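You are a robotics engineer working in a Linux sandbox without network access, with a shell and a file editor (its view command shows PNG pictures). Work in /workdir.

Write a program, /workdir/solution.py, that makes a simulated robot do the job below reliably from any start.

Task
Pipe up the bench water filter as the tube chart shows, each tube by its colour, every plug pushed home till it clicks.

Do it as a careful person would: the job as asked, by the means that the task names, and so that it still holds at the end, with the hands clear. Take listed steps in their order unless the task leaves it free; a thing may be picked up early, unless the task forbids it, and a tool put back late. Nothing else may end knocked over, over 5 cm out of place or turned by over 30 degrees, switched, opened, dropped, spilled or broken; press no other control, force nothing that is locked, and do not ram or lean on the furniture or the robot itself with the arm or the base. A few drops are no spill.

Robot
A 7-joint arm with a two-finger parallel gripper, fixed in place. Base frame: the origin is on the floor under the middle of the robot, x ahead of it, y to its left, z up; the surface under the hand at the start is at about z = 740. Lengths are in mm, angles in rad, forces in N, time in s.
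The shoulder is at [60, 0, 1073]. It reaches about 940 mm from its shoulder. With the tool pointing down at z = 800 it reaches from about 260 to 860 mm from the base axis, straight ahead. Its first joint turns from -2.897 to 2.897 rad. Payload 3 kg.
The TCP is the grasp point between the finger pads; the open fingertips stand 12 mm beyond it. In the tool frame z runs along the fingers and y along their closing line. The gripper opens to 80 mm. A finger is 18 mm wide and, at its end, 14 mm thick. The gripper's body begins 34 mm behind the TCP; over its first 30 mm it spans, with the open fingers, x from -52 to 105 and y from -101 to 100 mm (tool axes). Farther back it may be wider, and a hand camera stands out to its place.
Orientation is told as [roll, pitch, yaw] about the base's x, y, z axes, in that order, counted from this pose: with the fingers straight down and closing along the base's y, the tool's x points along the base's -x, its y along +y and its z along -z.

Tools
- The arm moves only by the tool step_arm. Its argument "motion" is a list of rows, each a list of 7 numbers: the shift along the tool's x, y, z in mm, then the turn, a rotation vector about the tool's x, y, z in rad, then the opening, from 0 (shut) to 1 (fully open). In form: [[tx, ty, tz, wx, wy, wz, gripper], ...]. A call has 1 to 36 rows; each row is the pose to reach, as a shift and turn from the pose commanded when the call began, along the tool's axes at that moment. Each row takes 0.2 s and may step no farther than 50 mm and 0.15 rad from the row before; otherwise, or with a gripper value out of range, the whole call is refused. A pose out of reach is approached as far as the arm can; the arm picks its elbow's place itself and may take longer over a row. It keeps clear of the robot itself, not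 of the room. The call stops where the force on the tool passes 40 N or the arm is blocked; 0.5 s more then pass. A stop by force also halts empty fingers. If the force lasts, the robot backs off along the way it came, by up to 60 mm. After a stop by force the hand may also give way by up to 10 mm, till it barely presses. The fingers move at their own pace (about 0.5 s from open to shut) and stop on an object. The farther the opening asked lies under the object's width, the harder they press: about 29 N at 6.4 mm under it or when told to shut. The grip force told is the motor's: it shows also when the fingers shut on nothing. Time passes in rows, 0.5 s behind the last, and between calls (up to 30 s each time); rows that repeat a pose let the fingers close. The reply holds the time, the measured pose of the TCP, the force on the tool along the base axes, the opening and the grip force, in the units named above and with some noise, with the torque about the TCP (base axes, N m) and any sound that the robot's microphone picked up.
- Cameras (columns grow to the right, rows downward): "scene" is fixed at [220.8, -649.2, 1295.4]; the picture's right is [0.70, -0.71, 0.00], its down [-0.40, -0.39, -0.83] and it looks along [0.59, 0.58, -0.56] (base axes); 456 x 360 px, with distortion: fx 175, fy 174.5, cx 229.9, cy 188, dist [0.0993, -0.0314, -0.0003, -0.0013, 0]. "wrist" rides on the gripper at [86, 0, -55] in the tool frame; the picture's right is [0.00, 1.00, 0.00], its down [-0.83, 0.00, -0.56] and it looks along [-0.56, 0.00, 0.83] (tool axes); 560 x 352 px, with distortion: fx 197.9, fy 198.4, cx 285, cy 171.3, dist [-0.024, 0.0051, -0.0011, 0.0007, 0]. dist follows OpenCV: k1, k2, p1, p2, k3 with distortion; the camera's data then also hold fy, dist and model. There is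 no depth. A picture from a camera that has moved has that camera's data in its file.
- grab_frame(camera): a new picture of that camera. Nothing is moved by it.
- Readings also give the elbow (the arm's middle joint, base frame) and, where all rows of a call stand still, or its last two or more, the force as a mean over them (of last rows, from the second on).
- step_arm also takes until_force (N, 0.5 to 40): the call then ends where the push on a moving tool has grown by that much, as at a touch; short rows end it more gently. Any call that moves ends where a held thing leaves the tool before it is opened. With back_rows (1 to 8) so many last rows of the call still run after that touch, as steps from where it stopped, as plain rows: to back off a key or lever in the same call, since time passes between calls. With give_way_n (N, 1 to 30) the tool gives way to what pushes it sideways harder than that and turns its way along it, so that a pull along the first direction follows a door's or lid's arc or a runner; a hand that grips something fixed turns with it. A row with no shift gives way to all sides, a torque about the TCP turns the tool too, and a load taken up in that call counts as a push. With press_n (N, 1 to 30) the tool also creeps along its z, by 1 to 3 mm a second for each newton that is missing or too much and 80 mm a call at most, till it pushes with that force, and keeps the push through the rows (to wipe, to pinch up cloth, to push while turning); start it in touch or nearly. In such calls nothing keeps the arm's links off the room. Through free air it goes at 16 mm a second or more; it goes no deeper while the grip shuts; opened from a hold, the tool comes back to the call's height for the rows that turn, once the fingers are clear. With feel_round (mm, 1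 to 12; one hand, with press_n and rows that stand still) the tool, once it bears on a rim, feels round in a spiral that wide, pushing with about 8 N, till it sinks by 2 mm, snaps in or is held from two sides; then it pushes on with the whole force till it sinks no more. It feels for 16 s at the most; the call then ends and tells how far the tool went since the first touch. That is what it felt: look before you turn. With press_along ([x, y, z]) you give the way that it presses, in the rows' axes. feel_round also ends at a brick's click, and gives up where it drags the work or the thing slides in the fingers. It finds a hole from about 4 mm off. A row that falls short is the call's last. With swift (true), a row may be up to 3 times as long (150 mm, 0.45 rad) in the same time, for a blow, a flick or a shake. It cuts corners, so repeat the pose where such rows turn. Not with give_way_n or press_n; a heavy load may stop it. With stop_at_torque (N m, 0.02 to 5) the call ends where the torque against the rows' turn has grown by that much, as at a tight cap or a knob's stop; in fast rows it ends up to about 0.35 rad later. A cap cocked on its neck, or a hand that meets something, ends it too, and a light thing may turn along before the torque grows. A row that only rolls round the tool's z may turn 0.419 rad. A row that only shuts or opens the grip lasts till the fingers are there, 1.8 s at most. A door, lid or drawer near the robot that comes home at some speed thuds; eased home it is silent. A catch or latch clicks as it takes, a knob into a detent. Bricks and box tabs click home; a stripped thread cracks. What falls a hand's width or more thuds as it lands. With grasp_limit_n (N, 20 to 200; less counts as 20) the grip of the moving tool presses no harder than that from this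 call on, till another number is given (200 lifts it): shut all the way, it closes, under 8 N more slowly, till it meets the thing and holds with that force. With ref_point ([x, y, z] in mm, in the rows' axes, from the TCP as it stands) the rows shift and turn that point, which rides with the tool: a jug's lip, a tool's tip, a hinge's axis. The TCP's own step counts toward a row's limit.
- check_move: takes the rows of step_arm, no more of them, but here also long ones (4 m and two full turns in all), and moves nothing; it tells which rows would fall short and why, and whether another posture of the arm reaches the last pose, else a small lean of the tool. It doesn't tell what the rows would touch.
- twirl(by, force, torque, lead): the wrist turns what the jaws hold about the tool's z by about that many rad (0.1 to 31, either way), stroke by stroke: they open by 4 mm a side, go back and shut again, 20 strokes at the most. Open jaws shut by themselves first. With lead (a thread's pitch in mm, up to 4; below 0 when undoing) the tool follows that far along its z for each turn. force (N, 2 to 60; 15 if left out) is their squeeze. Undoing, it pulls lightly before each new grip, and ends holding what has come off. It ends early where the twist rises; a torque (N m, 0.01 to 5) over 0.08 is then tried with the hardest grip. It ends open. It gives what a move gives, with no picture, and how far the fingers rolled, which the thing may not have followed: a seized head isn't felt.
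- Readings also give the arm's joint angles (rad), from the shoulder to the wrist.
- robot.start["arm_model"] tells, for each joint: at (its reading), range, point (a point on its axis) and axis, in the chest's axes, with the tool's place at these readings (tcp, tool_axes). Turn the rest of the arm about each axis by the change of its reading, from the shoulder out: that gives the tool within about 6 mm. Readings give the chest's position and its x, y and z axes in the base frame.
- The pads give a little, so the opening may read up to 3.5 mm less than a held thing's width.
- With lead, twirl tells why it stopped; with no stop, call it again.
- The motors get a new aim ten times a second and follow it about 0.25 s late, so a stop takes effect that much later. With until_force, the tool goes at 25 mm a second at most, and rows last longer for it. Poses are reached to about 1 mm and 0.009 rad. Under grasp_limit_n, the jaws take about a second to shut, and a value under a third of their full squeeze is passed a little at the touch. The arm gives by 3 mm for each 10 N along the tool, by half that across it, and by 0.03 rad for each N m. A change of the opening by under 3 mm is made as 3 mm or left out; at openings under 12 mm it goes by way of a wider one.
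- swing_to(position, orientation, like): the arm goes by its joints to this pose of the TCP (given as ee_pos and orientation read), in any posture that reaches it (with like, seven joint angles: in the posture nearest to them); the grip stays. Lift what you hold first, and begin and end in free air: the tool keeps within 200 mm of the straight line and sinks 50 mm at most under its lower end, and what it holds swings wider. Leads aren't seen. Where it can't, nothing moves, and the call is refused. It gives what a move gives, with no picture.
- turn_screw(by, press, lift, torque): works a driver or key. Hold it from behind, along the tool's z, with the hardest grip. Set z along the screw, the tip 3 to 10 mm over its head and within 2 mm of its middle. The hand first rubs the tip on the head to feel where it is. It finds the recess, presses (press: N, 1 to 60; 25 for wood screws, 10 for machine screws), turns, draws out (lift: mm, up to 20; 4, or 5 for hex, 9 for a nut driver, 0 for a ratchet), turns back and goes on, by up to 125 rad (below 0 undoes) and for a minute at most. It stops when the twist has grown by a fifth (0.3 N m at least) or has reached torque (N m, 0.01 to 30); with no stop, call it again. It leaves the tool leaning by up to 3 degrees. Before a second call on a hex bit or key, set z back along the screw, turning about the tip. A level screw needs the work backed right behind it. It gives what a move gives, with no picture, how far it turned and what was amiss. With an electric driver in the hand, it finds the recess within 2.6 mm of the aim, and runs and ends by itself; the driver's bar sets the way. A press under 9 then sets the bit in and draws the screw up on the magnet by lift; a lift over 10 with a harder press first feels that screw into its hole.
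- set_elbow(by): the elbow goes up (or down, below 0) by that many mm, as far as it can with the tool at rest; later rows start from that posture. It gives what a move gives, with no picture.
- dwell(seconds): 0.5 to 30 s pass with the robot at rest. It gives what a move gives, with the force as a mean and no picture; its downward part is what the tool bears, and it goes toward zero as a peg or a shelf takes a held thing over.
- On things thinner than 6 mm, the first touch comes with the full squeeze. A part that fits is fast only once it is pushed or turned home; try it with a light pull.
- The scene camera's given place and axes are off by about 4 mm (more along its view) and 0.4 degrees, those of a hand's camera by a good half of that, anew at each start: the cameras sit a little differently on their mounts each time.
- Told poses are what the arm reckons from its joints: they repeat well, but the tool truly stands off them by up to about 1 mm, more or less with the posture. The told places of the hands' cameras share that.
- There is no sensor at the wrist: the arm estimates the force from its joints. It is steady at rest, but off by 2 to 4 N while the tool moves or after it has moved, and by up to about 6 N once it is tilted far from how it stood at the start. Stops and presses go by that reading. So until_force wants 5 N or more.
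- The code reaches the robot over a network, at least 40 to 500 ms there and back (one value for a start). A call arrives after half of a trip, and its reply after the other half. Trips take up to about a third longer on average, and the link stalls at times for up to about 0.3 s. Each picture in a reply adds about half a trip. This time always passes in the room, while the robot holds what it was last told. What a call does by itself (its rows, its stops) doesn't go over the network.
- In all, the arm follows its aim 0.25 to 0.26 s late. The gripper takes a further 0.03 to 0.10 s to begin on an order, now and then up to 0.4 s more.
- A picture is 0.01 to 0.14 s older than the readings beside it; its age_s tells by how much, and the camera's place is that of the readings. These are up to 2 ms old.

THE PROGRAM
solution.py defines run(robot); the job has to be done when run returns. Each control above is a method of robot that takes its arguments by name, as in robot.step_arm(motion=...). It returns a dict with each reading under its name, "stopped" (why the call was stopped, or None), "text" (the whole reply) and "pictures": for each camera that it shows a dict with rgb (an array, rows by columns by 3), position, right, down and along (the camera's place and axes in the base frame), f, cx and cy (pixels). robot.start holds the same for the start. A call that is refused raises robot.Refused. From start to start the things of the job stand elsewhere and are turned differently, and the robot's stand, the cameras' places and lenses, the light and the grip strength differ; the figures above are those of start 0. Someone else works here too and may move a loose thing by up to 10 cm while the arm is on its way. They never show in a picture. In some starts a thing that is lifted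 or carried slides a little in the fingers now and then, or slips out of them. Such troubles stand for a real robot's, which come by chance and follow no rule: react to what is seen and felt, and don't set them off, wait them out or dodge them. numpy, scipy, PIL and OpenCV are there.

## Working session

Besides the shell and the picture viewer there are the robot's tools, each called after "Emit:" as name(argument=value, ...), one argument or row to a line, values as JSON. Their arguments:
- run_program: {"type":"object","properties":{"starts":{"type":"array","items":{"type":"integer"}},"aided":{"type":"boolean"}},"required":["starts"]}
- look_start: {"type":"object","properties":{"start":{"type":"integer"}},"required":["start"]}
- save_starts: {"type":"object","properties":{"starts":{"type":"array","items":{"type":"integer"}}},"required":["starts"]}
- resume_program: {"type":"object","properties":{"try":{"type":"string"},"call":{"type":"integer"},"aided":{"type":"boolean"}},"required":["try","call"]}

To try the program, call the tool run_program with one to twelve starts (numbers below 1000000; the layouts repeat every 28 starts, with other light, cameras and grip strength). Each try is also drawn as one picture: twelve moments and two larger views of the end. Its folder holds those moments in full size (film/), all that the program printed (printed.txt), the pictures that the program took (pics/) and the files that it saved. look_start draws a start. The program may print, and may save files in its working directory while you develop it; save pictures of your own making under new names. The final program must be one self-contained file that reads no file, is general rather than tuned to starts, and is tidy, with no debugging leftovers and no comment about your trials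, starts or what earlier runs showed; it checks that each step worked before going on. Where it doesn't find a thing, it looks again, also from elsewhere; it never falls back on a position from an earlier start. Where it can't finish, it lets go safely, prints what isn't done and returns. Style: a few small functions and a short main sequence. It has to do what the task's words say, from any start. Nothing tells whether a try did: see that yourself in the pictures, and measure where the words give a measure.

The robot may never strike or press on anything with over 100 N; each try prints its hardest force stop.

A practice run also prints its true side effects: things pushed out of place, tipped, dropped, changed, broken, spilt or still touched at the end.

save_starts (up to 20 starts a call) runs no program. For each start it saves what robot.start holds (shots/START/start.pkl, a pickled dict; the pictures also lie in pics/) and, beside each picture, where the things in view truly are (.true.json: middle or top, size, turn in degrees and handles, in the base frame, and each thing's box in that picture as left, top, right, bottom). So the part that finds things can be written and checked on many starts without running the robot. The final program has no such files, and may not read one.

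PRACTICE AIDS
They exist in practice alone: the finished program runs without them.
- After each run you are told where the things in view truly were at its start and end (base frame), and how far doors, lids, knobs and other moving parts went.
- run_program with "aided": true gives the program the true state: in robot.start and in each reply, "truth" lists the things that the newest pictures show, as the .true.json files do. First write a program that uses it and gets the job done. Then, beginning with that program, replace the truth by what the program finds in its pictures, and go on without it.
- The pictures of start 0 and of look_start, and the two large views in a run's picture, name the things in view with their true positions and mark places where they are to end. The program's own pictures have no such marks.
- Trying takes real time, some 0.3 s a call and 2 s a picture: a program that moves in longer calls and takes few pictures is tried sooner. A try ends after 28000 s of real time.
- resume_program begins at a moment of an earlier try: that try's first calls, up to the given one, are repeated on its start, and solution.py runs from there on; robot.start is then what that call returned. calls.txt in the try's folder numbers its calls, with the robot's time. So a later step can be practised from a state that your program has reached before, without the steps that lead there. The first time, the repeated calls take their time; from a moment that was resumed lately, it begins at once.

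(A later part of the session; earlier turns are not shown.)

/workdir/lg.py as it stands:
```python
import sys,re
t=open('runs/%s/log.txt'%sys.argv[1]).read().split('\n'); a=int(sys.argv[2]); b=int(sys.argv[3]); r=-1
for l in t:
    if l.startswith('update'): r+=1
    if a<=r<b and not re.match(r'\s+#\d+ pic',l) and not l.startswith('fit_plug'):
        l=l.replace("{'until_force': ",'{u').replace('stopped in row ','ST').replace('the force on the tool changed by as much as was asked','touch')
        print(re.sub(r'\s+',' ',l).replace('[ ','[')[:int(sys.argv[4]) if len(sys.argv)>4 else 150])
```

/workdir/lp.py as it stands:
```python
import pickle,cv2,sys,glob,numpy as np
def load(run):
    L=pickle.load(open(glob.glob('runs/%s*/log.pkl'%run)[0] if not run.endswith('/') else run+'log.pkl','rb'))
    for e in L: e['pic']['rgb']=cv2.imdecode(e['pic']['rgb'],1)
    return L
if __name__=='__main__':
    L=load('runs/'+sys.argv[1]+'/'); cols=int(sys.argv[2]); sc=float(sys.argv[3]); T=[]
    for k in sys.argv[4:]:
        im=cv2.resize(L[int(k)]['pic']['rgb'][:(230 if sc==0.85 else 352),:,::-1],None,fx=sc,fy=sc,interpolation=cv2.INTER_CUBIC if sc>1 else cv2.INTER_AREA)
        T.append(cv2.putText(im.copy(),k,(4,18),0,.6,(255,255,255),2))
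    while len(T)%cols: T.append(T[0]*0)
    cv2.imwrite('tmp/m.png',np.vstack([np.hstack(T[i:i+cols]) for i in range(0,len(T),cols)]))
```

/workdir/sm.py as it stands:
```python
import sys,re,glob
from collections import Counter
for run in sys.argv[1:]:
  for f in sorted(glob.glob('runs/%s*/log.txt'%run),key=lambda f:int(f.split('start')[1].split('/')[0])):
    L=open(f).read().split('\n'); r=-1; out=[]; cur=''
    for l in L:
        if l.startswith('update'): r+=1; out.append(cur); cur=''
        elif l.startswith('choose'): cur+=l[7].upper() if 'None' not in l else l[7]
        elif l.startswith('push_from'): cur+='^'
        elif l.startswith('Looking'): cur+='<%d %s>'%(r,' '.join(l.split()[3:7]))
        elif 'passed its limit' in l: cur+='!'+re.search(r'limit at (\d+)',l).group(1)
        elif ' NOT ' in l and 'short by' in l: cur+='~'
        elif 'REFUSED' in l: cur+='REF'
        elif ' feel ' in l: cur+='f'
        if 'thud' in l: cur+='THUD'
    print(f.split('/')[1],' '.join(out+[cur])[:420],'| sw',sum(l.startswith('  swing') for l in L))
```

```bash
cd /workdir && cat src/act.py
```

```text
TRAVEL_Z, CARRY_Z, CARRY_X, RUN_UP_X = 115.0, 70.0, -62.0, -140.0
PITCH_BIAS, GIVE = 0.05, 0.25
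ROUNDS = 36


class Arm:
    """The robot, moved and read in the filter's frame: x into its face, y to the left, z up from the table."""

    def __init__(self, robot):
        self.robot, self.reply = robot, robot.start
        self.bench, self.mount = np.zeros(4), np.zeros(6)
        self.opening, self.clicks = 80.0, 0
        self.aim = self.pose()

    def pose(self):
        back = turn_about_z(-self.bench[3])
        axes = Rotation.from_euler("xyz", self.reply["orientation"]).as_matrix() @ FINGERS_DOWN
        return back @ (self.reply["ee_pos"] - self.bench[:3]), back @ axes

    def adopt(self, bench):
        turn = turn_about_z(self.bench[3] - bench[3])
        shift = turn_about_z(-bench[3]) @ (self.bench[:3] - bench[:3])
        self.bench, self.aim = bench, (turn @ self.aim[0] + shift, turn @ self.aim[1])

    def move(self, position=None, axes=None, opening=None, step=40, hold=0, **guards):
        """Go straight to a pose; tells whether the hand got there."""
        start, start_axes = self.aim
        position = start if position is None else np.array(position, float)
        axes = start_axes if axes is None else axes
        self.opening = self.opening if opening is None else opening
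        way = np.r_[(position - start) @ start_axes, Rotation.from_matrix(start_axes.T @ axes).as_rotvec()]
        count = int(np.clip(np.ceil(max(np.linalg.norm(way[:3]) / step, np.linalg.norm(way[3:]) / 0.12)), 1, 36 - hold))
        self.send([way * min(k / count, 1) for k in range(1, count + hold + 1)], **guards)
        there = not self.reply["stopped"] and np.linalg.norm(self.pose()[0] - position) < 4
        if there:
            self.aim = position, axes
        return there

    def send(self, steps, **options):
        """Run rows of shifts and turns. The arm's aim lies beyond its pose by as much as it gives under load."""
        rows = [[*step.tolist(), self.opening / 80] for step in steps]
        self.reply = self.robot.step_arm(motion=rows, **options)
        self.clicks += "snap" in str(self.reply.get("heard"))
        position, axes = self.pose()
        self.aim = position - GIVE * self.force() * (abs(self.force()) > 6), axes

    def force(self):
        return turn_about_z(-self.bench[3]) @ self.reply["ft_force"]

    def push(self, force, shifts=np.zeros((4, 3)), **options):
        """Keep up a force towards the filter while the hand makes these shifts."""
        axes = self.aim[1]
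        self.send(np.c_[shifts @ axes, 0 * shifts], press_n=force, press_along=axes[0].tolist(), **options)

    def press(self, force):
        """Push till a plug clicks, then ease off. Swaying and yielding to the side load free a plug that binds."""
        clicks, phase, relief = self.clicks, np.linspace(0, 1, 17)[1:, None], 1.5 * UP
        sway = (np.sin(4 * np.pi * phase) * (0, 1, 0) + np.cos(4 * np.pi * phase) * (0, 0, 2)) * np.sin(np.pi * phase)
        for _ in range(3):
            self.push(force, sway + relief * np.minimum(3 * phase, 1))
            if self.clicks > clicks:
                break
            relief = GIVE * (self.force() - 2 * UP) * (0, 1, 1)
        self.push(4)

    def swing(self, position, axes):
        """Go to a pose in free air by the joints, to end with the elbow up and the wrist untwisted."""
        turn = turn_about_z(self.bench[3])
        goal, angles = self.bench[:3] + turn @ position, Rotation.from_matrix(turn @ axes @ FINGERS_DOWN).as_euler("xyz")
        bearing = np.arctan2(goal[1], goal[0])
        posture = [bearing, 0, 0, 2.4, 0, 0.8, bearing - angles[2]]
        with suppress(self.robot.Refused):
            self.reply = self.robot.swing_to(position=goal.tolist(), orientation=angles.tolist(), like=np.array(posture).tolist())
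            self.aim = self.pose()

    def slide(self, x, **options):
        """Move along the ports' axis to this x."""
        return self.move([x, *self.aim[0][1:]], **options)

    def lift(self, z, **options):
        return self.move([*self.aim[0][:2], z], **options)

    def travel(self, position, axes, opening=None):
        """Go to a pose with the empty hand, keeping above the filter on the way."""
        if self.aim[0][2] < TRAVEL_Z - 5:
            self.lift(TRAVEL_Z, step=25)
        return self.move([*position[:2], max(position[2], TRAVEL_Z)], axes, opening, hold=1)

    def picture(self):
        return View(self.robot.grab_frame(camera="wrist")["pictures"]["wrist"])

    def look(self):
        return self.picture().placed(self.bench, self.mount)

    def picture_from(self, x, y, z, yaw, tilt):
        """Straight moves let the elbow and the wrist wander, which costs reach, so they are set right here."""
        pose = np.array([x, y, z]), hand_axes(yaw, tilt)
        if not self.travel(*pose) or np.abs(self.reply["joint angles"])[[2, 4]].max() > 0.7:
            self.swing(*pose)
        return self.picture()


def locate_filter(arm):
    """Find the filter from high up, then measure it by its ports; the arm works in its frame from there on."""
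    ahead = np.clip(np.arctan2(arm.aim[0][1], arm.aim[0][0]), 0, 0.7)
    for bearing in ahead + np.array([0, 0.5, -0.5, 1.0, -1.0, 0.2]):
        arm.adopt(np.array([0, 0, TABLE_Z, bearing]))
        bench = rough_bench(arm.picture_from(350, 0, 400, 0, 0.3))
        if bench is None:
            continue
        arm.adopt(bench)
        pictures = [arm.picture_from(-190, 0, 170, 0, 0.4)]
        bench, mount, seen = fit_bench(pictures, bench, np.zeros(6), 20)
        if seen < 6:
            continue
        arm.adopt(bench)
        for pose in (-170, 170, 150, -0.7, 0.42), (-110, 90, 150, 0, 0.32), (-110, -90, 150, 0, 0.32), (-170, -170, 150, 0.7, 0.42):
            pictures.append(arm.picture_from(*pose))
        bench, arm.mount, seen = fit_bench(pictures, bench, mount, 6)
        if seen >= 16:
            return arm.adopt(bench)
    raise Setback("the filter was not found")


def learn_chart(arm):
    for pose in (-40, 0, 330, 0, 0.4), (0, 60, 330, 0, 0.45), (0, -60, 330, 0, 0.45), (-120, 0, 300, 0, 0.55):
        chart = read_chart(arm.picture_from(*pose))
        if chart:
            return chart
    raise Setback("the chart could not be read")


def survey(arm, aside):
    """Three views of the table in front of the filter, from the nearer side to the other."""
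    side = 1 if arm.aim[0][1] > 0 else -1
    poses = (-130, aside + 250 * side, 260, 0, -0.1), (-205, aside, 230, 0, 0.12), (-130, aside - 250 * side, 260, 0, -0.1)
    return [arm.picture_from(*pose).placed(arm.bench, arm.mount) for pose in poses]


def held_plug(arm, offset):
    """The pose of a plug that sits at offset (its place in the tool's axes, its pitch against the tool)."""
    position, axes = arm.pose()
    return np.r_[position + axes @ offset[:3], np.arctan2(-axes[0, 1], axes[1, 1]), offset[3] + np.arcsin(-axes[2, 0])]


def offset_in_hand(arm, plug):
    position, axes = arm.pose()
    return np.r_[(plug[:3] - position) @ axes, plug[4] - np.arcsin(-axes[2, 0])] * (1, 0, 1, 1)


def hover(arm, position, axes, opening, height):
    """Bring the open hand to a height over a place."""
    near = np.linalg.norm(arm.aim[0][:2] - position[:2]) < 20
    if not ((near or arm.travel(position, axes, opening)) and arm.move(position + height * UP, axes, opening, step=15, hold=1)):
        raise Setback("the place is out of reach")


def close_on(arm, position, axes, opening, widths):
    """Come down on a thing gently, shut the fingers and check by their gap that they hold it."""
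    hover(arm, position, axes, opening, 35)
    free = arm.move(position + 4 * UP, step=5, until_force=6) and arm.move(position, step=1, until_force=6)
    if np.linalg.norm(arm.pose()[0] - position) > 6:
        raise Setback("something lies under the fingers")
    if not free or arm.force()[2] > 3.5:
        arm.move(arm.pose()[0] + UP)
    arm.move(opening=0, hold=3)
    if not widths[0] < arm.reply["width"] < widths[1]:
        raise Setback("the fingers did not get a clean hold")


def pick(arm, planner, colour, plug):
    """Take the plug by its body, after a closer look, and tell how it sits in the hand."""
    _, position, axes, opening = plan_grasp(planner.views, colour, plug, planner.filled)
    hover(arm, position, axes, opening, 50)
    view = arm.look()
    closer, error = fit_plug([view], colour, plug, np.array([5, 5, 0.2, 0.2, 0.002]))
    if error > 0.12 or np.linalg.norm(closer[:3] - plug[:3]) > 8:
        raise Setback("the plug is not where it was seen")
    grasp = plan_grasp(planner.views + [view], colour, closer, planner.filled)
    if grasp is None:
        raise Setback("there is no room for the hand")
    close_on(arm, *grasp[1:], widths=(12, 19))
    return offset_in_hand(arm, closer)


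def carry(arm, tube):
    """Lift the plug over the other tubes to its port. A first plug takes a run-up that keeps the second one in the open."""
    (x, y, _), port_y, level = arm.aim[0], PORT_Y[tube.free[0]], hand_axes(0, TILT)
    route = [(x, y, None)] + [(CARRY_X, y, None)] * int(x > CARRY_X) + [(RUN_UP_X, port_y, level)] * tube.whole
    for x, y, axes in route + [(CARRY_X, port_y, level)]:
        if not arm.move((x, y, CARRY_Z), axes, step=20, until_force=10):
            raise Setback("the plug slipped out or its tube is caught")


def seen_in_hand(arm, colour, offset):
    """Measure how the plug sits in the fingers now; its tube's weight has tipped it a little."""
    view, plug = arm.look(), held_plug(arm, offset)
    view.last_row, view.maps[colour] = 320, ramp(view.maps[colour], 0.03, 0.33)
    for _ in range(2):
        plug, error = fit_plug([view], colour, plug, np.array([0.2, 0.2, 4, 0.05, 0.15]))
    seen = offset_in_hand(arm, plug)
    if error > 0.2 or not -0.23 < seen[3] - offset[3] < 0.09 or not 12 < arm.reply["width"] < 19:
        raise Setback("the plug has slid in the fingers")
    return np.r_[seen[:3], (seen[3] + offset[3]) / 2 + PITCH_BIAS]


def push_from_behind(arm, port, gap):
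    """Straddle the tube of a plug that stands short of home and push on the plug's back, harder each time, till it clicks."""
    clicks = arm.clicks
    arm.move((-47 - gap, PORT_Y[port], PORT_Z + 2), hand_axes(0, 0.1), step=5, until_force=8)
    arm.move(opening=8, hold=3)
    arm.slide(-30, step=2, until_force=8)
    arm.press(30)
    for step, force in (2, 36), (3, 38), (4, 38):
        if arm.clicks > clicks:
            return
        arm.move((arm.pose()[0][0] - 4, PORT_Y[port], PORT_Z + 3))
        arm.slide(-26, step=step, until_force=force)
    if arm.clicks > clicks:
        return
    raise Setback("the plug did not click")


def push_home(arm, offset, port):
    """Line the held plug up with the port, feel it in and push till it clicks."""
    tilt = np.clip(-offset[3], 0.1, 0.45)
    axes, pitch, clicks = hand_axes(0, tilt), offset[3] + tilt, arm.clicks
    mouth = (0, PORT_Y[port], PORT_Z) - axes @ offset[:3] - PLUG_TIP * np.array([np.cos(pitch), 0, np.sin(pitch)])
    if not arm.move(mouth - (8, 0, 0), axes, step=10, until_force=10):
        raise Setback("the plug could not be lined up")
    arm.slide(mouth[0] + 9, step=2, until_force=8)
    if arm.pose()[0][0] < mouth[0] + 4:
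        arm.push(10, feel_round=5)
    if arm.clicks == clicks and arm.pose()[0][0] > mouth[0] + 3:
        arm.press(28)
    if arm.clicks == clicks:
        depth = arm.pose()[0][0] - mouth[0]
        if depth < 8:
            raise Setback("the plug did not go in")
        arm.slide(arm.pose()[0][0] - 1, opening=26, hold=2)
        push_from_behind(arm, port, 8)


def let_go(arm):
    """Ease off, open and rise. A tube that has caught on a finger is given slack till it drops off."""
    arm.slide(arm.pose()[0][0] - 1, opening=30, hold=2)
    for _ in range(5):
        if arm.lift(TRAVEL_Z, step=10, until_force=8):
            return
        pull = arm.force() * (1, 1, 0)
        x, y, z = arm.aim[0] + 25 * pull / (np.linalg.norm(pull) + 1)
        arm.move((min(x, CARRY_X), y, max(z - 15, CARRY_Z)), opening=55, step=10, until_force=8)


def put_down(arm, place):
    """Lay the plug in the fingers on the table at (x, y, yaw)."""
    arm.slide(min(arm.aim[0][0], CARRY_X), step=10, until_force=15)
    arm.lift(CARRY_Z, step=15, until_force=10)
    arm.move([*place[:2], CARRY_Z], hand_axes(place[2], TILT), step=15, until_force=10)
    arm.lift(17, step=5, until_force=6)


def connect(arm, planner, tube, plug):
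    """Bring a plug home in its port. If that fails it is laid down in the open, to be taken anew."""
    planner.misses.append(plug)
    offset = pick(arm, planner, tube.colour, plug)
    planner.misses.pop()
    try:
        carry(arm, tube)
        push_home(arm, seen_in_hand(arm, tube.colour, offset), tube.free[0])
    except Setback:
        if arm.opening == 0 and arm.reply["width"] > 3:
            put_down(arm, planner.resting_place(tube))
        raise


def shift(arm, planner, tube):
    """Take the tube itself and lay it in the open: lifted over loose tubes, or drawn out from under a loop."""
    position, axes, route = planner.plan_shift(tube)
    planner.misses.append(position)
    close_on(arm, position, axes, 26, widths=(2, 9))
    planner.misses.pop()
    planner.moves[tube.colour] += 1
    arrived = all(arm.move(*pose, step=15, until_force=10) for pose in route)
    if arm.reply["width"] > 2:
        arm.lift(14, step=10, until_force=6)
    if not arrived:
        raise Setback("the tube slipped out or is caught")


def next_step(arm, planner):
    """Connect the next plug, or clear the way for it."""
    tube = next(tube for tube in planner.tubes if tube.free)
    port = tube.free[0]
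    gap = plug_in_port(planner.views, tube.colour, port)
    if gap is not None:
        arm.travel((-47 - gap, PORT_Y[port], PORT_Z), hand_axes(0, 0.1), 26)
        push_from_behind(arm, port, gap)
    else:
        tube, plug = planner.choose(tube)
        if plug is None:
            return shift(arm, planner, tube)
        connect(arm, planner, tube, plug)
    planner.filled.add(port)
    planner.moves.clear()
    planner.misses.clear()


def pipe_up(arm, planner):
    """Look, do the next step and look again, till all plugs are seen to be home."""
    setbacks = 0
    for _ in range(ROUNDS):
        planner.update(survey(arm, (0, 50, -50)[setbacks % 3]))
        if len(planner.filled) == len(PORT_Y):
            return
        try:
            next_step(arm, planner)
            setbacks = 0
        except Setback as setback:
            print("Looking again:", setback)
            setbacks += 1
        if arm.aim[0][2] < TRAVEL_Z - 5:
            let_go(arm)


def run(robot):
    arm = Arm(robot)
    try:
        locate_filter(arm)
        planner = Planner(learn_chart(arm), -arm.bench[:3] @ turn_about_z(arm.bench[3]))
    except Setback as setback:
        print("Nothing is piped up:", setback)
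        return
    pipe_up(arm, planner)
    missing = [f"{colour} (port {port + 1} from the left)" for port, colour in enumerate(planner.chart) if port not in planner.filled]
    print("Not home: " + ", ".join(missing) if missing else "All eight plugs have clicked home.")
```

```bash
cd /workdir && python sm.py 022 && python lg.py 022_start19 0 14 170 | head -120; cat sv.py; cat src/dev.py
```

```text
022_start9  r y Gf G Y Y Rf R B B  | sw 13
022_start10  r y y Gf G Yf Y R R b Bf Bf  | sw 13
022_start12  r r y G G Y Y R R b Bf B  | sw 11
022_start13  r r y y g Gf G Y Y^ Rf R B Bf  | sw 9
022_start14  r y Gf Gf Y Yf R R B B  | sw 13
022_start15  r r y y b G Gf Y Yf R Rf B B  | sw 15
022_start16  r r y y G Gf Yf Y Rf R Bf B  | sw 6
022_start17  r y y g G G Y Y R Rf B B  | sw 9
022_start18 ~~ y r G G Y~ Yf R R Bf B  | sw 13
022_start19  r r y Gf G!40 Yf Y Rf r<8 tube slipped out or> r<9 tube slipped out or> r<10 tube slipped out or> r<11 tube slipped out or> r<12 tube slipped out or> r<13 tube slipped out or> r<14 tube slipped out or> r<15 tube slipped out or> r<16 tube slipped out or> r<17 tube slipped out or> r<18 tube slipped out or> r<19 lies under the fingers> r<20 lies under the fingers> r r<22 tube slipped out or> r<23 tube slipped out or> r | sw 18
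update filled [] pic 8 g (-140,-25,8,0.3) (-113,-131,8,0.3) | y(under r) (-93,97,8,-0.3) (-56,200,9,-0.3) | r (-168,90,9,0.5) (-221,187,8,0.5) | b (-125,-182,9,-0.1) (-13
choose red(None)
plan_shift ([-291.2 55.96 13.5 ], [-265.44 369.03 110. ], -0.709, -1.254)
 #27 t46 to [-291.2 56. 17.5] at [-291.3 54.2 17.1] F [0.8 0.5 0.2] w 25.5 0.0 {u6} 
 #28 t47 to [-291.2 56. 13.5] at [-290.9 54.4 12.7] F [1.2 0.6 0.4] w 25.5 0.0 {u6} 
 #29 t49 to [-291.2 56. 13.5] at [-290.8 54.3 12.2] F [1.4 1. 0.5] w 5.2 29.9 
 #30 t53 to [-291.2 56. 110. ] at [-291.5 55.3 108.8] F [0.6 0.5 0.1] w 5.2 30.3 {u10} 
 #31 t54 to [-291.2 56. 110. ] at [-291.4 55.2 108.8] F [0.8 0.4 0.1] w 5.2 29.4 {u10} 
 #32 t59 to [-282.6 160.3 110. ] at [-282.4 159. 108.8] F [0.8 0.4 -0.2] w 5.2 30.0 {u10} 
 #33 t64 to [-274. 264.7 110. ] at [-274. 264. 108.8] F [1. -0.6 -0.4] w 5.2 30.3 {u10} 
 #34 t69 to [-265.4 369. 110. ] at [-265.7 368.3 107.5] F [0.3 0.4 0.3] w 5.2 30.0 {u10} 
 #35 t74 to [-265.4 369. 14. ] at [-265.4 367.3 13.1] F [0.8 -0.1 0.7] w 5.2 29.8 {u6} ST10: touch; t 
shift ok
 #37 t80 to [-266.4 367.3 115. ] at [-266.2 367.2 114.5] F [0.6 1.1 0.2] w 30.0 0.2 {u8} 
 swing 3.8s [-0.6 0.5 1.7 2.3 -0.5 1.1 0.7] [1. -0.1 0. 2.3 0. 1. 0.3] [0. 1. 0.] 
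update filled [] pic 11 g (-140,-25,8,0.3) (-113,-131,8,0.3) | y (-93,97,8,-0.3) (-55,200,8,-0.4) | r (-158,300,8,-0.4) (-167,357,8,-0.9) | b (-125,-182,8,-0.1) (-139,-29
choose red(None)
plan_shift ([-270.69 392.57 13.5 ], [-260.68 415.5 110. ], 1.623, 2.148)
 #47 t103 to [-270.7 392.6 17.5] at [-270.9 392.9 16.7] F [0.6 0.4 0.7] w 26.3 0.0 {u6} 
 #48 t105 to [-270.7 392.6 13.5] at [-270.9 392.8 13.5] F [0.6 0.4 0.4] w 26.3 0.0 {u6} 
 #49 t106 to [-270.7 392.6 13.5] at [-270.9 392.8 13.1] F [0.9 0.2 0.5] w 5.2 30.0 
 #50 t111 to [-270.7 392.6 110. ] at [-271. 392.1 109.2] F [0.7 -0.6 -0.1] w 5.2 30.0 {u10} 
 #51 t112 to [-270.7 392.6 110. ] at [-270.9 392.2 109.1] F [0.8 -0.5 -0.2] w 5.2 29.8 {u10} 
 #52 t113 to [-267.4 400.2 110. ] at [-267.9 399.6 109. ] F [0.7 0.4 -0.1] w 5.2 30.2 {u10} 
 #53 t114 to [-264. 407.9 110. ] at [-264.8 407.3 109.5] F [0.3 0.6 0.4] w 5.2 29.8 {u10} 
 #54 t115 to [-260.7 415.5 110. ] at [-261. 414.9 109.8] F [0.8 -0.4 0.8] w 5.2 30.0 {u10} 
 #55 t120 to [-260.7 415.5 14. ] at [-260.8 415. 13.5] F [0.7 0.1 0. ] w 5.2 30.2 {u6} 
shift ok
 #57 t126 to [-261.8 415.5 115. ] at [-262.1 414.8 114.5] F [0.6 0.4 0.6] w 30.0 0.1 {u8} 
update filled [] pic 14 g (-140,-25,8,0.3) (-113,-132,8,0.3) | y (-93,97,8,-0.3) (-55,200,8,-0.4) | r (-118,379,8,0.1) (-152,432,9,-0.4) | b (-125,-182,8,-0.1) (-139,-291
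choose yellow(None)
plan_shift ([-191.96 192.14 13.5 ], [-255.63 205.5 110. ], 1.407, 1.765)
 #66 t146 to [-192. 192.1 17.5] at [-191.7 192.2 17.2] F [1.9 0.1 1.2] w 26.3 0.2 {u6} 
 #67 t147 to [-192. 192.1 13.5] at [-191.4 192.1 12.9] F [1.1 -0. 0.9] w 26.3 0.0 {u6} 
 #68 t149 to [-192. 192.1 13.5] at [-191.4 192.1 13.2] F [0.1 -1.5 5.1] w 5.2 29.3 
 #69 t154 to [-192. 192.1 110. ] at [-192.3 191.7 109.9] F [0.5 0.5 0.6] w 5.2 30.0 {u10} 
 #70 t157 to [-255.6 192.1 110. ] at [-255.3 192. 109.2] F [0.6 0.7 0.7] w 5.2 30.5 {u10} 
 #71 t158 to [-255.6 196.6 110. ] at [-255.8 196.2 109.1] F [0.2 0.1 0.6] w 5.2 30.1 {u10} 
 #72 t159 to [-255.6 201. 110. ] at [-255.7 200.6 109.1] F [-0.6 -0.3 0.4] w 5.2 30.1 {u10} 
 #73 t160 to [-255.6 205.5 110. ] at [-255.2 205.1 109. ] F [0. 0. 0.1] w 5.2 29.8 {u10} 
 #74 t164 to [-255.6 205.5 14. ] at [-255. 205.5 13.6] F [0.6 0.7 0. ] w 5.2 30.6 {u6} ST10: touch; t 
shift ok
 #76 t171 to [-256. 205.5 115. ] at [-256.2 205.6 114.2] F [0. 0. 0.3] w 30.3 0.1 {u8} 
 swing 2.0s [0.8 0.3 -0.7 2. 0.1 1. -0.7] [0.2 0.2 -0.1 2. -0. 1. -0.6] [0. -0. 0.] 
update filled [] pic 17 g (-140,-25,8,0.3) (-113,-131,8,0.3) | y (-132,133,8,-0.2) (-144,286,8,0.3) | r (-118,379,8,0.1) (-152,432,8,-0.4) | b (-125,-182,8,-0.1) (-139,-2
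choose green([-140.16 -24.73 8.26 0.25 0. ])
 #88 t193 to [-134.5 -23.2 19. ] at [-135.1 -23.6 18.7] F [0.8 0.6 0.5] w 33.3 0.0 {u6} 
 #89 t194 to [-134.5 -23.2 15. ] at [-135.1 -23.5 14.9] F [0.7 0.7 2.9] w 33.3 0.3 {u6} 
 #90 t196 to [-134.5 -23.2 15. ] at [-135.1 -23.3 14.9] F [0.2 1.1 3.4] w 15.2 30.1 
pick [6.92 -0. 5.23 -0.26]
 #91 t199 to [-134.5 -23.2 70. ] at [-135.3 -23.3 69.3] F [1.3 1.5 -0.4] w 15.2 30.2 {u10} 
 #92 t204 to [-140. 83. 70.] at [-141.1 82.7 68.4] F [2.1 0.1 0. ] w 15.2 30.2 {u10} 
 #93 t208 to [-62. 83. 70.] at [-63.3 83. 68.5] F [-0.3 0.6 0.6] w 15.2 30.1 {u10} 
seen_in_hand [-68.7 82.95 62.01 0. -0.01] true [-70.43 82.72 62.75 -0. 0. ]
 #95 t210 to [-41.7 83. 46.6] at [-42.7 83.3 44.9] F [0.4 0.3 0.5] w 15.2 29.7 {u10} 
 #96 t212 to [-24.7 83. 46.6] at [-32.3 83.2 45.1] F [1.2 0.4 0.5] w 15.2 29.9 {u8} ST7: touch 
 #97 t215 feel press to [-32.3 83.2 45.1] at [-23.3 82.5 46. ] F [1.4 -0.1 -1.1] w 15.2 29.8 ST4: it sank and bears again, or is held from two sides; the commanded pose i
 #98 t219 press to [-23.3 82.5 46. ] at [-17.9 82.7 46.2] F [-28.3 2.4 6. ] w 15.2 29.3 snap
 #99 t220 press to [-10.8 82.7 46.2] at [-18. 82.7 46.1] F [-3.2 -0.1 -0.4] w 15.2 30.1 
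push_home ok
 #100 t222 to [-19. 82.7 46.1] at [-16.3 82.7 47. ] F [0.8 -0.1 0.2] w 30.3 0.2 
 #101 t225 to [-19. 82.7 115. ] at [-17.6 82.7 115.9] F [-0.1 1.1 0.5] w 30.3 0.0 {u8} 
 swing 2.4s [1. 0.3 -1. 2. 0.3 1.1 -0.8] [0.2 0.2 -0.1 2. -0.1 1. -0.6] [-0. -1. -0.] 
update filled [2] pic 22 g (-128,-67,9,-0.9) | y (-132,133,8,-0.2) (-144,286,8,0.3) | r (-118,379,8,0.1) (-152,432,8,-0.4) | b (-125,-182,9,-0.1) (-139,-291,10,-0.1)
choose green([-128.17 -67.49 8.91 -0.89 0. ])
 #113 t246 to [-123.6 -72.6 19. ] at [-123. -73.2 18.4] F [0.6 0.4 1.3] w 30.3 0.1 {u6} 
 #114 t248 to [-123.6 -72.6 15. ] at [-123.1 -73. 15. ] F [0.6 0.9 0.7] w 30.3 0.0 {u6} 
 #115 t249 to [-123.6 -72.6 15. ] at [-123.3 -73.2 14.7] F [0.8 0.5 1.1] w 15.5 29.5 ST1: the force on the tool passed its limit at 40 N (the readi 
pick [8.05 0. 4.02 -0.27]
 #116 t252 to [-123.3 -73.2 70. ] at [-123.6 -72.9 70.4] F [1.1 -0. 0.3] w 15.5 29.8 {u10} 
 #117 t255 to [-62. -83. 70.] at [-61.8 -84. 70.1] F [1.1 -0.4 -0.3] w 15.5 29.8 {u10} 
seen_in_hand [-68.54 -84.01 64.09 -0.01 -0.01] true [-69.2 -84.16 63.75 -0. 0. ]
 #119 t257 to [-40.4 -83. 46.1] at [-40.1 -83.6 46.3] F [0.8 -0.2 0.1] w 15.5 29.7 {u10} 
 #120 t260 to [-23.4 -83. 46.1] at [-24.3 -83.4 46.1] F [-2.6 0.5 0.9] w 15.5 29.8 {u8} 
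 #121 t264 press to [-23.4 -83. 46.1] at [-16.6 -83.2 46.2] F [-28.3 4.6 5.3] w 15.5 30.3 snap
 #122 t265 press to [-9.5 -83.2 46.2] at [-16.8 -83.2 46.1] F [-4.7 2.4 -1.1] w 15.5 30.1 
push_home ok
 #123 t266 to [-17.8 -83.2 46.1] at [-15.8 -83. 47. ] F [1.5 0.2 -0.4] w 30.3 0.0 
 #124 t270 to [-17.8 -83.2 115. ] at [-16.9 -83.7 116.1] F [0.9 0.1 -0.3] w 30.3 0.1 {u8} 
 swing 1.6s [-0.1 -0.4 0.7 2.8 0.5 0.7 -0.7] [0.3 -0.4 0.3 2.8 0.2 0.6 -0.4] [0. 0. -0.] 
update filled [2, 5] pic 27 y (-132,133,8,-0.2) (-144,286,8,0.3) | r (-118,379,8,0.1) (-152,433,8,-0.4) | b (-125,-182,9,-0.1) (-138,-291,9,-0.1)
choose yellow([-131.89 132.71 8.44 -0.18 0. ])
 #136 t289 to [-126.1 131.7 19. ] at [-126.3 132. 19.9] F [0.1 0.1 0.9] w 30.3 0.2 {u6} 
 #137 t290 to [-126.1 131.7 15. ] at [-126.5 132.6 15.5] F [0. 0.1 1.3] w 30.3 0.1 {u6} 
 #138 t292 to [-126.1 131.7 15. ] at [-126.4 132.6 15.6] F [0.2 0.1 1.5] w 15.2 30.2 
pick [7.17 -0. 5.68 -0.26]
 #139 t295 to [-126.1 131.7 70. ] at [-125.9 132.1 70.5] F [1.5 0.1 -0.7] w 15.2 30.3 {u10} 
 #140 t302 to [-140. -27. 70.] at [-140.4 -26.5 69.9] F [1. -0. -0.7] w 15.2 30.0 {u10} 
 #141 t306 to [-62. -27. 70.] at [-62.9 -26.3 69.4] F [0.3 -1.1 -0.2] w 15.2 30.2 {u10} 
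seen_in_hand [-68.36 -26.26 62.84 -0. -0. ] true [-69.84 -26.89 62.45 -0. 0.02]
 #143 t308 to [-41.5 -27. 46.6] at [-42. -26.4 46. ] F [1.3 -0.2 0.9] w 15.2 29.8 {u10} 
 #144 t310 to [-24.5 -27. 46.6] at [-32.2 -26.9 46.4] F [2.3 -0.6 0.9] w 15.2 29.8 {u8} ST8: touch 
 #145 t314 feel press to [-32.2 -26.9 46.4] at [-23.3 -27.1 47.8] F [1.8 -0.9 1.1] w 15.2 29.8 ST4: it sank and bears again, or is held from two sides; the commanded pose
 #146 t318 press to [-23.3 -27.1 47.8] at [-17.7 -27.2 47.7] F [-27.6 0.7 3.9] w 15.2 30.0 snap
 #147 t320 press to [-10.8 -27.2 47.7] at [-17.8 -27.1 47.6] F [-5.5 -0.7 -1.6] w 15.2 30.1 
push_home ok
 #148 t321 to [-18.8 -27.1 47.6] at [-15.7 -26.9 49.6] F [1.2 0.1 0.7] w 30.3 0.1 
 #149 t324 to [-18.8 -27.1 115. ] at [-16.8 -26.5 116.2] F [0.8 -0.7 0.6] w 30.3 0.1 {u8} 
 swing 2.4s [-0.6 0.3 0.8 2. -0.3 1.1 -0.5] [0.2 0.2 -0.1 2. -0.1 1. -0.6] [-0. 1. 0.] 
update filled [2, 4, 5] pic 32 y (-144,129,9,1.0) | r (-118,378,9,0.1) (-152,432,9,-0.4) | b (-125,-182,9,-0.1) (-139,-291,9,-0.1)
choose yellow([-144.13 129.03 9.41 1.05 -0. ])
 #161 t346 to [-141.4 133.9 19.3] at [-141.3 133.8 18.8] F [1.6 -0.3 1.1] w 30.3 0.0 {u6} 
 #162 t347 to [-141.4 133.9 15.3] at [-141.3 133.4 15. ] F [1.4 0.3 2.9] w 30.3 0.0 {u6} 
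 #163 t349 to [-141.4 133.9 15.3] at [-141.2 133.3 15. ] F [1.4 -0.1 1.5] w 15.5 29.7 
pick [6.89 0. 4.11 -0.26]
 #164 t352 to [-141.4 133.9 70. ] at [-141.8 133.4 69.3] F [0.8 -0.6 -0.6] w 15.5 30.2 {u10} 
 #165 t356 to [-62. 137. 70.] at [-61.9 136.3 70.2] F [1. -0. -0.1] w 15.5 30.0 {u10} 
seen_in_hand [-67.36 136.26 64.51 0.01 0.02] true [-66.83 135.74 64.75 -0. 0. ]
 #167 t358 to [-41.4 137. 45.6] at [-41.8 136.4 45.3] F [1.1 -0.4 0.5] w 15.5 30.3 {u10} 
 #168 t361 to [-24.4 137. 45.6] at [-28.3 136.9 46. ] F [5.1 1. 0.4] w 15.5 29.7 {u8} ST9: touch 
 #169 t364 press to [-28.3 136.9 46. ] at [-18.8 136.6 45.2] F [-27.4 2.1 6.1] w 15.5 29.6 snap
 #170 t366 press to [-11.9 136.6 43.7] at [-18.9 136.5 45.2] F [-5.9 0. 0.4] w 15.5 29.3 
push_home ok
 #171 t367 to [-19.9 136.5 45.2] at [-17.5 136.5 46.7] F [0.6 0.5 0.9] w 30.3 0.0 
 #172 t371 to [-19.9 136.5 115. ] at [-17.8 136.6 116.2] F [1.6 -0.1 -0.9] w 30.3 0.1 {u8} 
 swing 2.6s [1.2 -0.5 -0.8 2.8 -0.5 0.7 0.1] [0.3 -0.4 0.3 2.8 0.2 0.6 -0.4] [-0. -0. 0.] 
update filled [1, 2, 4, 5] pic 37 r (-118,378,9,0.1) (-152,432,9,-0.4) | b (-125,-182,9,-0.1) (-139,-291,9,-0.1)
choose red([-118.4 378.29 8.63 0.06 0. ])
 #184 t393 to [-112.4 379.1 19. ] at [-113.3 379.7 19.4] F [0.7 0.1 0.9] w 30.3 0.0 {u6} 
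 #185 t394 to [-112.4 379.1 15. ] at [-113.5 379.6 15.2] F [0.5 0.4 0.8] w 30.3 0.0 {u6} 
import sys,os,re
ks=re.findall(r'update filled .* pic (\d+)',open('runs/%s/log.txt'%sys.argv[1]).read())
a=int(sys.argv[2]) if len(sys.argv)>2 else 0; b=int(sys.argv[3]) if len(sys.argv)>3 else a+16
print(ks); os.system('python lp.py %s 4 0.85 %s'%(sys.argv[1],' '.join(ks[a:b])))


# ---- development logging
import re as _re, pickle as _pk, time as _time
_LOG, _TXT = [], []
_state = {'n': 0}
np.set_printoptions(suppress=True, precision=2, linewidth=200)
def _say(*a):
    _TXT.append(' '.join(str(x) for x in a))
class _Spy:
    def __init__(s, r): s._r = r; s.start = r.start; s.Refused = r.Refused
    def __getattr__(s, name):
        f = getattr(s._r, name)
        def call(**kw):
            try: o = f(**kw)
            except s.Refused as e:
                _say('REFUSED', name, str(e)[:200]); raise
            _state['n'] += 1
            if name == 'swing_to': _say('  swing %.1fs' % (o['t'] - _state['arm'].reply['t']), np.round(_state['arm'].reply['joint angles'], 1), np.round(o['joint angles'], 1), (np.array(o['ee_pos']) - kw['position']).round(), o['stopped'] or '')
            if name == 'grab_frame':
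                _state['pic'] = _state.get('pic', 0) + 1
                p = dict(o['pictures']['wrist']); p['rgb'] = cv2.imencode('.png', p['rgb'])[1]
                arm = _state.get('arm')
                _LOG.append(dict(n=_state['n'], pic=p, truth=o.get('truth'), pose=(o.get('ee_pos'), o.get('orientation')), bench=arm.bench.copy(), mount=arm.mount.copy()))
                _say('  #%d pic %d' % (_state['n'], len(_LOG) - 1))
            return o
        return call
_move = Arm.move
def _spy_move(s, position=None, axes=None, opening=None, step=40, hold=0, **g):
    _state['arm'] = s
    tgt = s.aim[0] if position is None else np.array(position, float)
    r = _move(s, position, axes, opening, step, hold, **g); o = s.reply
    if any(g.values()) or not r or s.opening == 0 or o.get('heard') or (opening and tgt[2] < 60 and tgt[0] > -50):
        p, R = s.pose(); back = turn_about_z(-s.bench[3])
        _say('  #%d t%.0f' % (_state['n'], o['t']), 'to', tgt.round(1), 'at', p.round(1), 'F', (back @ o['ft_force']).round(1), 'w', o['width'], o['grip_force'], {k: v for k, v in g.items() if k != 'press_along'} or '', (o['stopped'] or '')[:75].replace('the force on the tool changed by as much as was asked; th', 'touch'), o.get('heard') or '', o.get('the tool went since the first touch') or '', '' if r or o['stopped'] else 'NOT ' + ' '.join(_re.findall(r'.{0,40}short by.{0,9}', o['text'].replace('\n',' '))) + str(np.round(o['joint angles'], 1)))
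    return r
Arm.move = _spy_move
_press = Arm.push
def _spy_press(s, f, *r, **k):
    a = s.aim[0]; _press(s, f, *r, **k); o = s.reply
    _say('  #%d t%.0f' % (_state['n'], o['t']), 'feel' if k else '', 'press to', a.round(1), 'at', s.pose()[0].round(1), 'F', s.force().round(1), 'w', o['width'], o['grip_force'], o['stopped'] or '', o.get('heard') or '')
Arm.push = _spy_press
def _fmt(x):
    if isinstance(x, np.ndarray): return str(x.T.round(2)).replace('\n', '')
    if isinstance(x, (list, tuple)): return '(' + ', '.join(_fmt(y) for y in x) + ')'
    if isinstance(x, float): return '%.3f' % x
    return str(x)
def _wrap(name, show, owner=None):
    f = getattr(owner, name) if owner else globals()[name]
    def w(*a, **k):
        try: r = f(*a, **k)
        except Setback as e:
            _say('SETBACK in', name, e); raise
        t = show(a, r)
        if t: _say(name, t)
        return r
    if owner: setattr(owner, name, w)
    else: globals()[name] = w
def _true_held(arm, colour):
    _state['colour'] = colour
    T = [t for t in _LOG[-1]['truth'] or [] if t['name'] == colour + ' tube plug']
    if not T: return ''
    out = []
    for t in T:
        yaw = np.radians(t['yaw'] + 90) - arm.bench[3]; pitch = np.radians(t['tilt'] - 90)
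        p = np.r_[0, 0, 0, yaw, pitch]; p[:3] = (t['centre'] - arm.bench[:3]) @ turn_about_z(arm.bench[3]) - 17 * plug_axes(p)[:, 0]; out.append(p)
    return ' true ' + _fmt(min(out, key=lambda p: np.linalg.norm(p[:3] - arm.pose()[0])))
def _show_update(a, r):
    p = a[0]
    return 'filled %s pic %d ' % (sorted(p.filled), len(_LOG) - 2) + ' | '.join('%s%s %s' % (t.colour[0], '(under %s)' % ''.join(o.colour[0] for o in p.others(t) if p.lies_on(o, t)) if t.path is not None and any(p.lies_on(o, t) for o in p.others(t)) else '', ' '.join('(%.0f,%.0f,%.0f,%.1f%s)' % (*q[:4], ' B' * p.buried(q)) for q in t.plugs)) for t in p.tubes if t.free)
for _n, _s in dict(pick=lambda a, r: _fmt(r), seen_in_hand=lambda a, r: _fmt(held_plug(a[0], r)) + _true_held(a[0], a[1]),
        push_home=lambda a, r: 'ok', push_from_behind=lambda a, r: 'done', carry=lambda a, r: '', shift=lambda a, r: 'ok', learn_chart=lambda a, r: ''.join(c[0] for c in r), fit_bench=lambda a, r: _fmt(r),
        plan_grasp=lambda a, r: '' if r and r[0] < 0.3 else '   %s %s ' % (a[1], a[2][:2].round()) + (_fmt((float(r[0]), r[1], r[3])) if r else 'None'),
        fit_plug=lambda a, r: ('   ' + _fmt(r)) if len(a[0]) == 1 else '').items():
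    if _n in globals(): _wrap(_n, _s)
for _n, _s in dict(update=_show_update, choose=lambda a, r: r[0].colour + _fmt(r[1:]), plan_shift=lambda a, r: _fmt((r[0], np.array(r[2][-1][0]), float(np.arctan2(-r[1][0, 1], r[1][1, 1])), float(np.arctan2(-r[2][-1][1][0, 1], r[2][-1][1][1, 1]))))).items():
    _wrap(_n, _s, Planner)
_print = print
def print(*a):
    if not str(a[0]).startswith('Looking'): _print(*a, '| setbacks', sum(l.startswith('Looking') for l in _TXT), 'shifts', sum(l.startswith('plan_shift') for l in _TXT), 'behind', sum(l.startswith('push_from') for l in _TXT))
    else: _say(*a)
_run = run
def run(robot):
    try: _run(_Spy(robot))
    finally:
        open('log.txt', 'w').write('\n'.join(_TXT) + '\n'); _pk.dump(_LOG, open('log.pkl', 'wb'))Exception ignored on flushing sys.stdout:
BrokenPipeError: [Errno 32] Broken pipe
```

```bash
cd /workdir && cat src/see.py
```

```text
import copy
from collections import Counter
from contextlib import suppress

import cv2
import numpy as np
from scipy.optimize import least_squares
from scipy.spatial.transform import Rotation

UP = np.array([0.0, 0.0, 1.0])
TABLE_Z, TABLE_EDGE_X = 740.0, -260.0
PORT_Y = np.array([200.0, 137, 83, 27, -27, -83, -137, -200])
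PORT_Z = 40.0
PLUG_RADIUS = 8.0
PLUG_BODY = [(-7, 5.7), (0, 8.2), (23, 8.2)]
PLUG_TUBE = [(-41, 3.2), (-7, 3.2)]
PLUG_SHOULDER, PLUG_TIP = 23.0, 39.0
TUBE_STEPS, TUBE_SPAN = 38, 125.0
HUES = {"red": (1.08, 0.03), "yellow": (0.15, 1.2), "green": (-0.9, 0.5), "blue": (-0.58, -0.76)}


def ramp(value, low, high):
    return np.clip((value - low) / (high - low), 0, 1)


def points(x, y, z):
    return np.stack(np.broadcast_arrays(x, y, z), -1).astype(float)


def wrapped(angle, period=2 * np.pi):
    return (angle + period / 2) % period - period / 2


def turn_about_z(angle):
    return Rotation.from_euler("z", angle).as_matrix()


def colour_maps(rgb):
    """How fully each pixel shows each tube colour, from 0 to 1, whatever the light."""
    chroma = -np.diff(np.log(rgb.astype(np.float32) + 6), axis=2)
    plain = np.linalg.norm(chroma - (0.08, 0.22), axis=2) < 0.2
    chroma -= np.median(chroma[plain], axis=0)
    maps = {}
    for colour, (p, q) in HUES.items():
        along = chroma @ np.float32([p, q]) / (p * p + q * q)
        across = chroma @ np.float32([-q, p]) / (p * p + q * q)
        maps[colour] = ramp(along, 0.12, 0.75) * ramp(abs(across) / np.maximum(along, 0.1), 0.75, 0.4)
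    return maps


class View:
    """A wrist picture with the place of its camera."""

    def __init__(self, picture):
        self.rgb = picture["rgb"]
        self.maps = colour_maps(self.rgb)
        self.covers = {name: cv2.dilate(np.max([self.maps[other] for other in HUES if other != name], 0), np.ones((3, 3))) for name in HUES}
        self.grey = self.rgb.astype(np.float32).mean(2)
        self.white = np.log(self.rgb.min(2).astype(np.float32) + 6)
        self.position = np.array(picture["position"], float)
        self.axes = np.array([picture[name] for name in ("right", "down", "along")], float)
        self.focal = np.array([picture["f"], picture.get("fy", picture["f"])])
        self.centre = np.array([picture["cx"], picture["cy"]])
        self.dist = picture.get("dist", np.zeros(5))
        self.last_row = 222

    def placed(self, bench, mount):
        """The same picture in the frame bench = (x, y, z, yaw), with the camera's mounting error taken out."""
        view, axes = copy.copy(self), turn_about_z(bench[3])
        view.position = (self.position + mount[:3] @ self.axes - bench[:3]) @ axes
        view.axes = Rotation.from_rotvec(mount[3:]).as_matrix() @ self.axes @ axes
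        return view

    def project(self, spots):
        local = (spots - self.position) @ self.axes.T
        depth = np.maximum(local[..., 2], 0.4 * np.hypot(local[..., 0], local[..., 1]))
        x, y = local[..., 0] / depth, local[..., 1] / depth
        k1, k2, p1, p2, k3 = self.dist
        r2 = x * x + y * y
        radial = 1 + r2 * (k1 + r2 * (k2 + r2 * k3))
        bent = [x * radial + 2 * p1 * x * y + p2 * (r2 + 2 * x * x), y * radial + 2 * p2 * x * y + p1 * (r2 + 2 * y * y)]
        return np.stack(bent, -1) * self.focal + self.centre

    def sample(self, image, spots):
        """The image at these places; NaN where they are out of view or behind the hand."""
        pixels = self.project(spots).astype(np.float32).reshape(-1, spots.shape[-2], 2)
        seen = cv2.remap(image[:self.last_row], pixels, None, cv2.INTER_LINEAR, borderValue=np.nan)
        return seen.reshape(spots.shape[:-1])


def plug_axes(plug):
    """Columns: forward, left and up of a plug (x, y, z, yaw, pitch)."""
    return Rotation.from_euler("ZY", [plug[3], -plug[4]]).as_matrix()


def rings(profile):
    angles = np.linspace(0, 2 * np.pi, 12, endpoint=False)
    return np.vstack([points(s, r * np.cos(angles), r * np.sin(angles)) for s, r in profile])


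BODY, TUBE = rings(PLUG_BODY), rings(PLUG_TUBE)


def outline_distance(view, plug, part, pixels):
    """How far each pixel lies outside the outline of a convex part of the plug."""
    corners = view.project(plug[:3] + part @ plug_axes(plug).T)
    hull = corners[cv2.convexHull(corners.astype(np.float32), returnPoints=False)[:, 0]]
    edges = np.roll(hull, -1, 0) - hull
    normals = edges[:, ::-1] * (1, -1) / np.linalg.norm(edges, axis=1, keepdims=True)
    return (pixels @ normals.T - (hull * normals).sum(1)).max(1)


def fit_plug(views, colour, guess, spread):
    """Lay the plug's outline on its colour in all views. Gives its pose and the share of it that disagrees."""
    patches = []
    for view in views:
        middle = view.project(guess[:3])
        scale = view.focal[0] / ((guess[:3] - view.position) @ view.axes[2])
        reach = np.arange(-int(45 * scale), int(45 * scale) + 1)
        pixels = np.stack(np.meshgrid(reach, reach), -1).reshape(-1, 2) + middle.astype(int)
        pixels = pixels[((pixels >= 0) & (pixels < (view.rgb.shape[1], view.last_row))).all(1)]
        pixels = pixels[outline_distance(view, guess, BODY, pixels) < 7 * scale + 1]
        if len(pixels) > 30:
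            where = pixels[:, 1], pixels[:, 0]
            patches.append((view, pixels, view.maps[colour][where], ramp(view.covers[colour][where], 0.5, 0.1)))
    if not patches:
        return guess, 1.0

    def drawn(view, plug, pixels):
        gap = np.minimum(*[outline_distance(view, plug, part, pixels) for part in (BODY, TUBE)])
        return 0.5 - 0.5 * np.tanh(gap / 1.2)

    def misfit(plug):
        errors = [(drawn(view, plug, pixels) - seen) * weight for view, pixels, seen, weight in patches]
        change = np.r_[(plug - guess)[:3] @ turn_about_z(guess[3]), (plug - guess)[3:]]
        return np.concatenate(errors + [change / spread])

    fit = least_squares(misfit, guess, x_scale=[1, 1, 1, 0.07, 0.07], ftol=1e-3, max_nfev=20)
    area = sum((drawn(view, fit.x, pixels) * weight).sum() for view, pixels, _, weight in patches)
    return fit.x, 2 * fit.cost / (area + 1)


def plug_template(yaw, step):
    """Weights for a plan view: colour on the body and the tube, none round them, a pale stem ahead."""
    span = np.arange(-40, 40.1, step)
    s = span[:, None] * np.cos(yaw) + span[None, :] * np.sin(yaw)
    t = abs(-span[:, None] * np.sin(yaw) + span[None, :] * np.cos(yaw))

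    def band(s0, s1, t0, t1):
        weight = ramp(np.minimum(s - s0, s1 - s), -step / 2, step / 2) * ramp(np.minimum(t - t0, t1 - t), -step / 2, step / 2)
        return (weight / weight.sum()).astype(np.float32)

    colour = (band(0, 22, 3, 7) + band(-18, 22, -9, 3)) / 2 - (band(-2, 24, 10, 15) + band(26, 36, -9, 9) + band(-20, -8, 6, 12)) / 3
    return colour, band(27, 36, -9, 2) - band(27, 36, 5, 9)


def blend(views, images, colour, spots, unknown):
    """The mean of the images at these places, over the views in which no tube of another colour hides them."""
    total, weights = 0.1 * unknown, 0.1
    for view, image in zip(views, images):
        weight = np.nan_to_num(ramp(view.sample(view.covers[colour], spots), 0.6, 0.2))
        total, weights = total + weight * np.nan_to_num(view.sample(image, spots)), weights + weight
    return (total / weights).astype(np.float32)


def find_plugs(views, colour, step=2.0):
    """(pose, is it sure) for what looks like a plug of this colour on the table, the likeliest first."""
    xs, ys = np.arange(TABLE_EDGE_X - 30, 110, step), np.arange(-520, 520, step)
    spots = points(xs[:, None], ys[None, :], PLUG_RADIUS)
    shown = blend(views, [view.maps[colour] for view in views], colour, spots, 0.3)
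    white = blend(views, [view.white for view in views], colour, spots, np.median(views[0].white))
    yaws = np.radians(np.arange(-180, 180, 10))
    scores = []
    for yaw in yaws:
        body, stem = plug_template(yaw, step)
        scores.append(cv2.filter2D(shown, -1, body) + np.clip(cv2.filter2D(white, -1, stem), 0, 0.25))
    best, heading = np.max(scores, 0), np.argmax(scores, 0)
    found = []
    for _ in range(4):
        i, j = np.unravel_index(best.argmax(), best.shape)
        if best[i, j] < 0.45:
            break
        guess = np.r_[spots[i, j], yaws[heading[i, j]], 0]
        plug, error = fit_plug(views, colour, guess, np.array([5, 5, 2, 0.3, 0.1]))
        if plug[2] < PLUG_RADIUS + 1.2 and -0.05 < plug[4] < 0.1:
            plug[4] = 0
        in_port = plug[0] > -45 and abs(plug[1]) < 230 and plug[2] > 25
        if not in_port and all(np.linalg.norm(plug[:3] - other[:3]) > 14 for other, sure in found if sure):
            found.append((plug, error < 0.08 and best[i, j] > 0.65))
        best[np.linalg.norm(spots - spots[i, j], axis=2) < 12] = 0
    return found


def home_pose(port):
    return np.array([-PLUG_SHOULDER, PORT_Y[port], PORT_Z, 0, 0])


def plug_in_port(views, colour, port):
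    """How far the plug that stands in a port is short of home; None if the port shows none."""
    shown = blend(views, [view.maps[colour] for view in views], colour, points(np.arange(-30, -14), PORT_Y[port], PORT_Z), 0.5)
    if shown.mean() < 0.45:
        return None
    plug, _ = fit_plug(views, colour, home_pose(port), np.array([5, 1, 1, 0.03, 0.03]))
    return -PLUG_SHOULDER - plug[0]


def trace_tube(views, colour, plug, step=8.0, beam=150):
    """Follow the tube back from a plug; gives rows (x, y, z, heading towards the plug)."""
    images = [cv2.GaussianBlur(ramp(view.maps[colour], 0.05, 0.7), (0, 0), 1.3) for view in views]
    turns, climbs = (grid.ravel() for grid in np.meshgrid(np.radians([-24, -12, -5, 0, 5, 12, 24]), [-2.0, 0, 2.0]))
    paths, scores = np.r_[plug[:3] - 8 * plug_axes(plug)[:, 0], plug[3]][None, None], np.zeros(1)
    for _ in range(TUBE_STEPS):
        headings = paths[:, -1, 3:] + turns
        spots = paths[:, -1:, :3] + points(-step * np.cos(headings), -step * np.sin(headings), climbs)
        gains = blend(views, images, colour, spots, 0.25) - 0.8 * turns ** 2 - 0.01 * climbs ** 2
        gains -= (spots[..., 2] < 2) & (spots[..., 0] > TABLE_EDGE_X)
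        totals, ends = (scores[:, None] + gains).ravel(), np.dstack([spots, headings]).reshape(-1, 4)
        order = np.argsort(-totals)
        distinct = np.unique(np.round(ends[order] / (2, 2, 2, 0.15)), axis=0, return_index=True)[1]
        kept = order[np.sort(distinct)[:beam]]
        paths, scores = np.concatenate([paths[kept // len(turns)], ends[kept, None]], 1), totals[kept]
    return paths[0]
```

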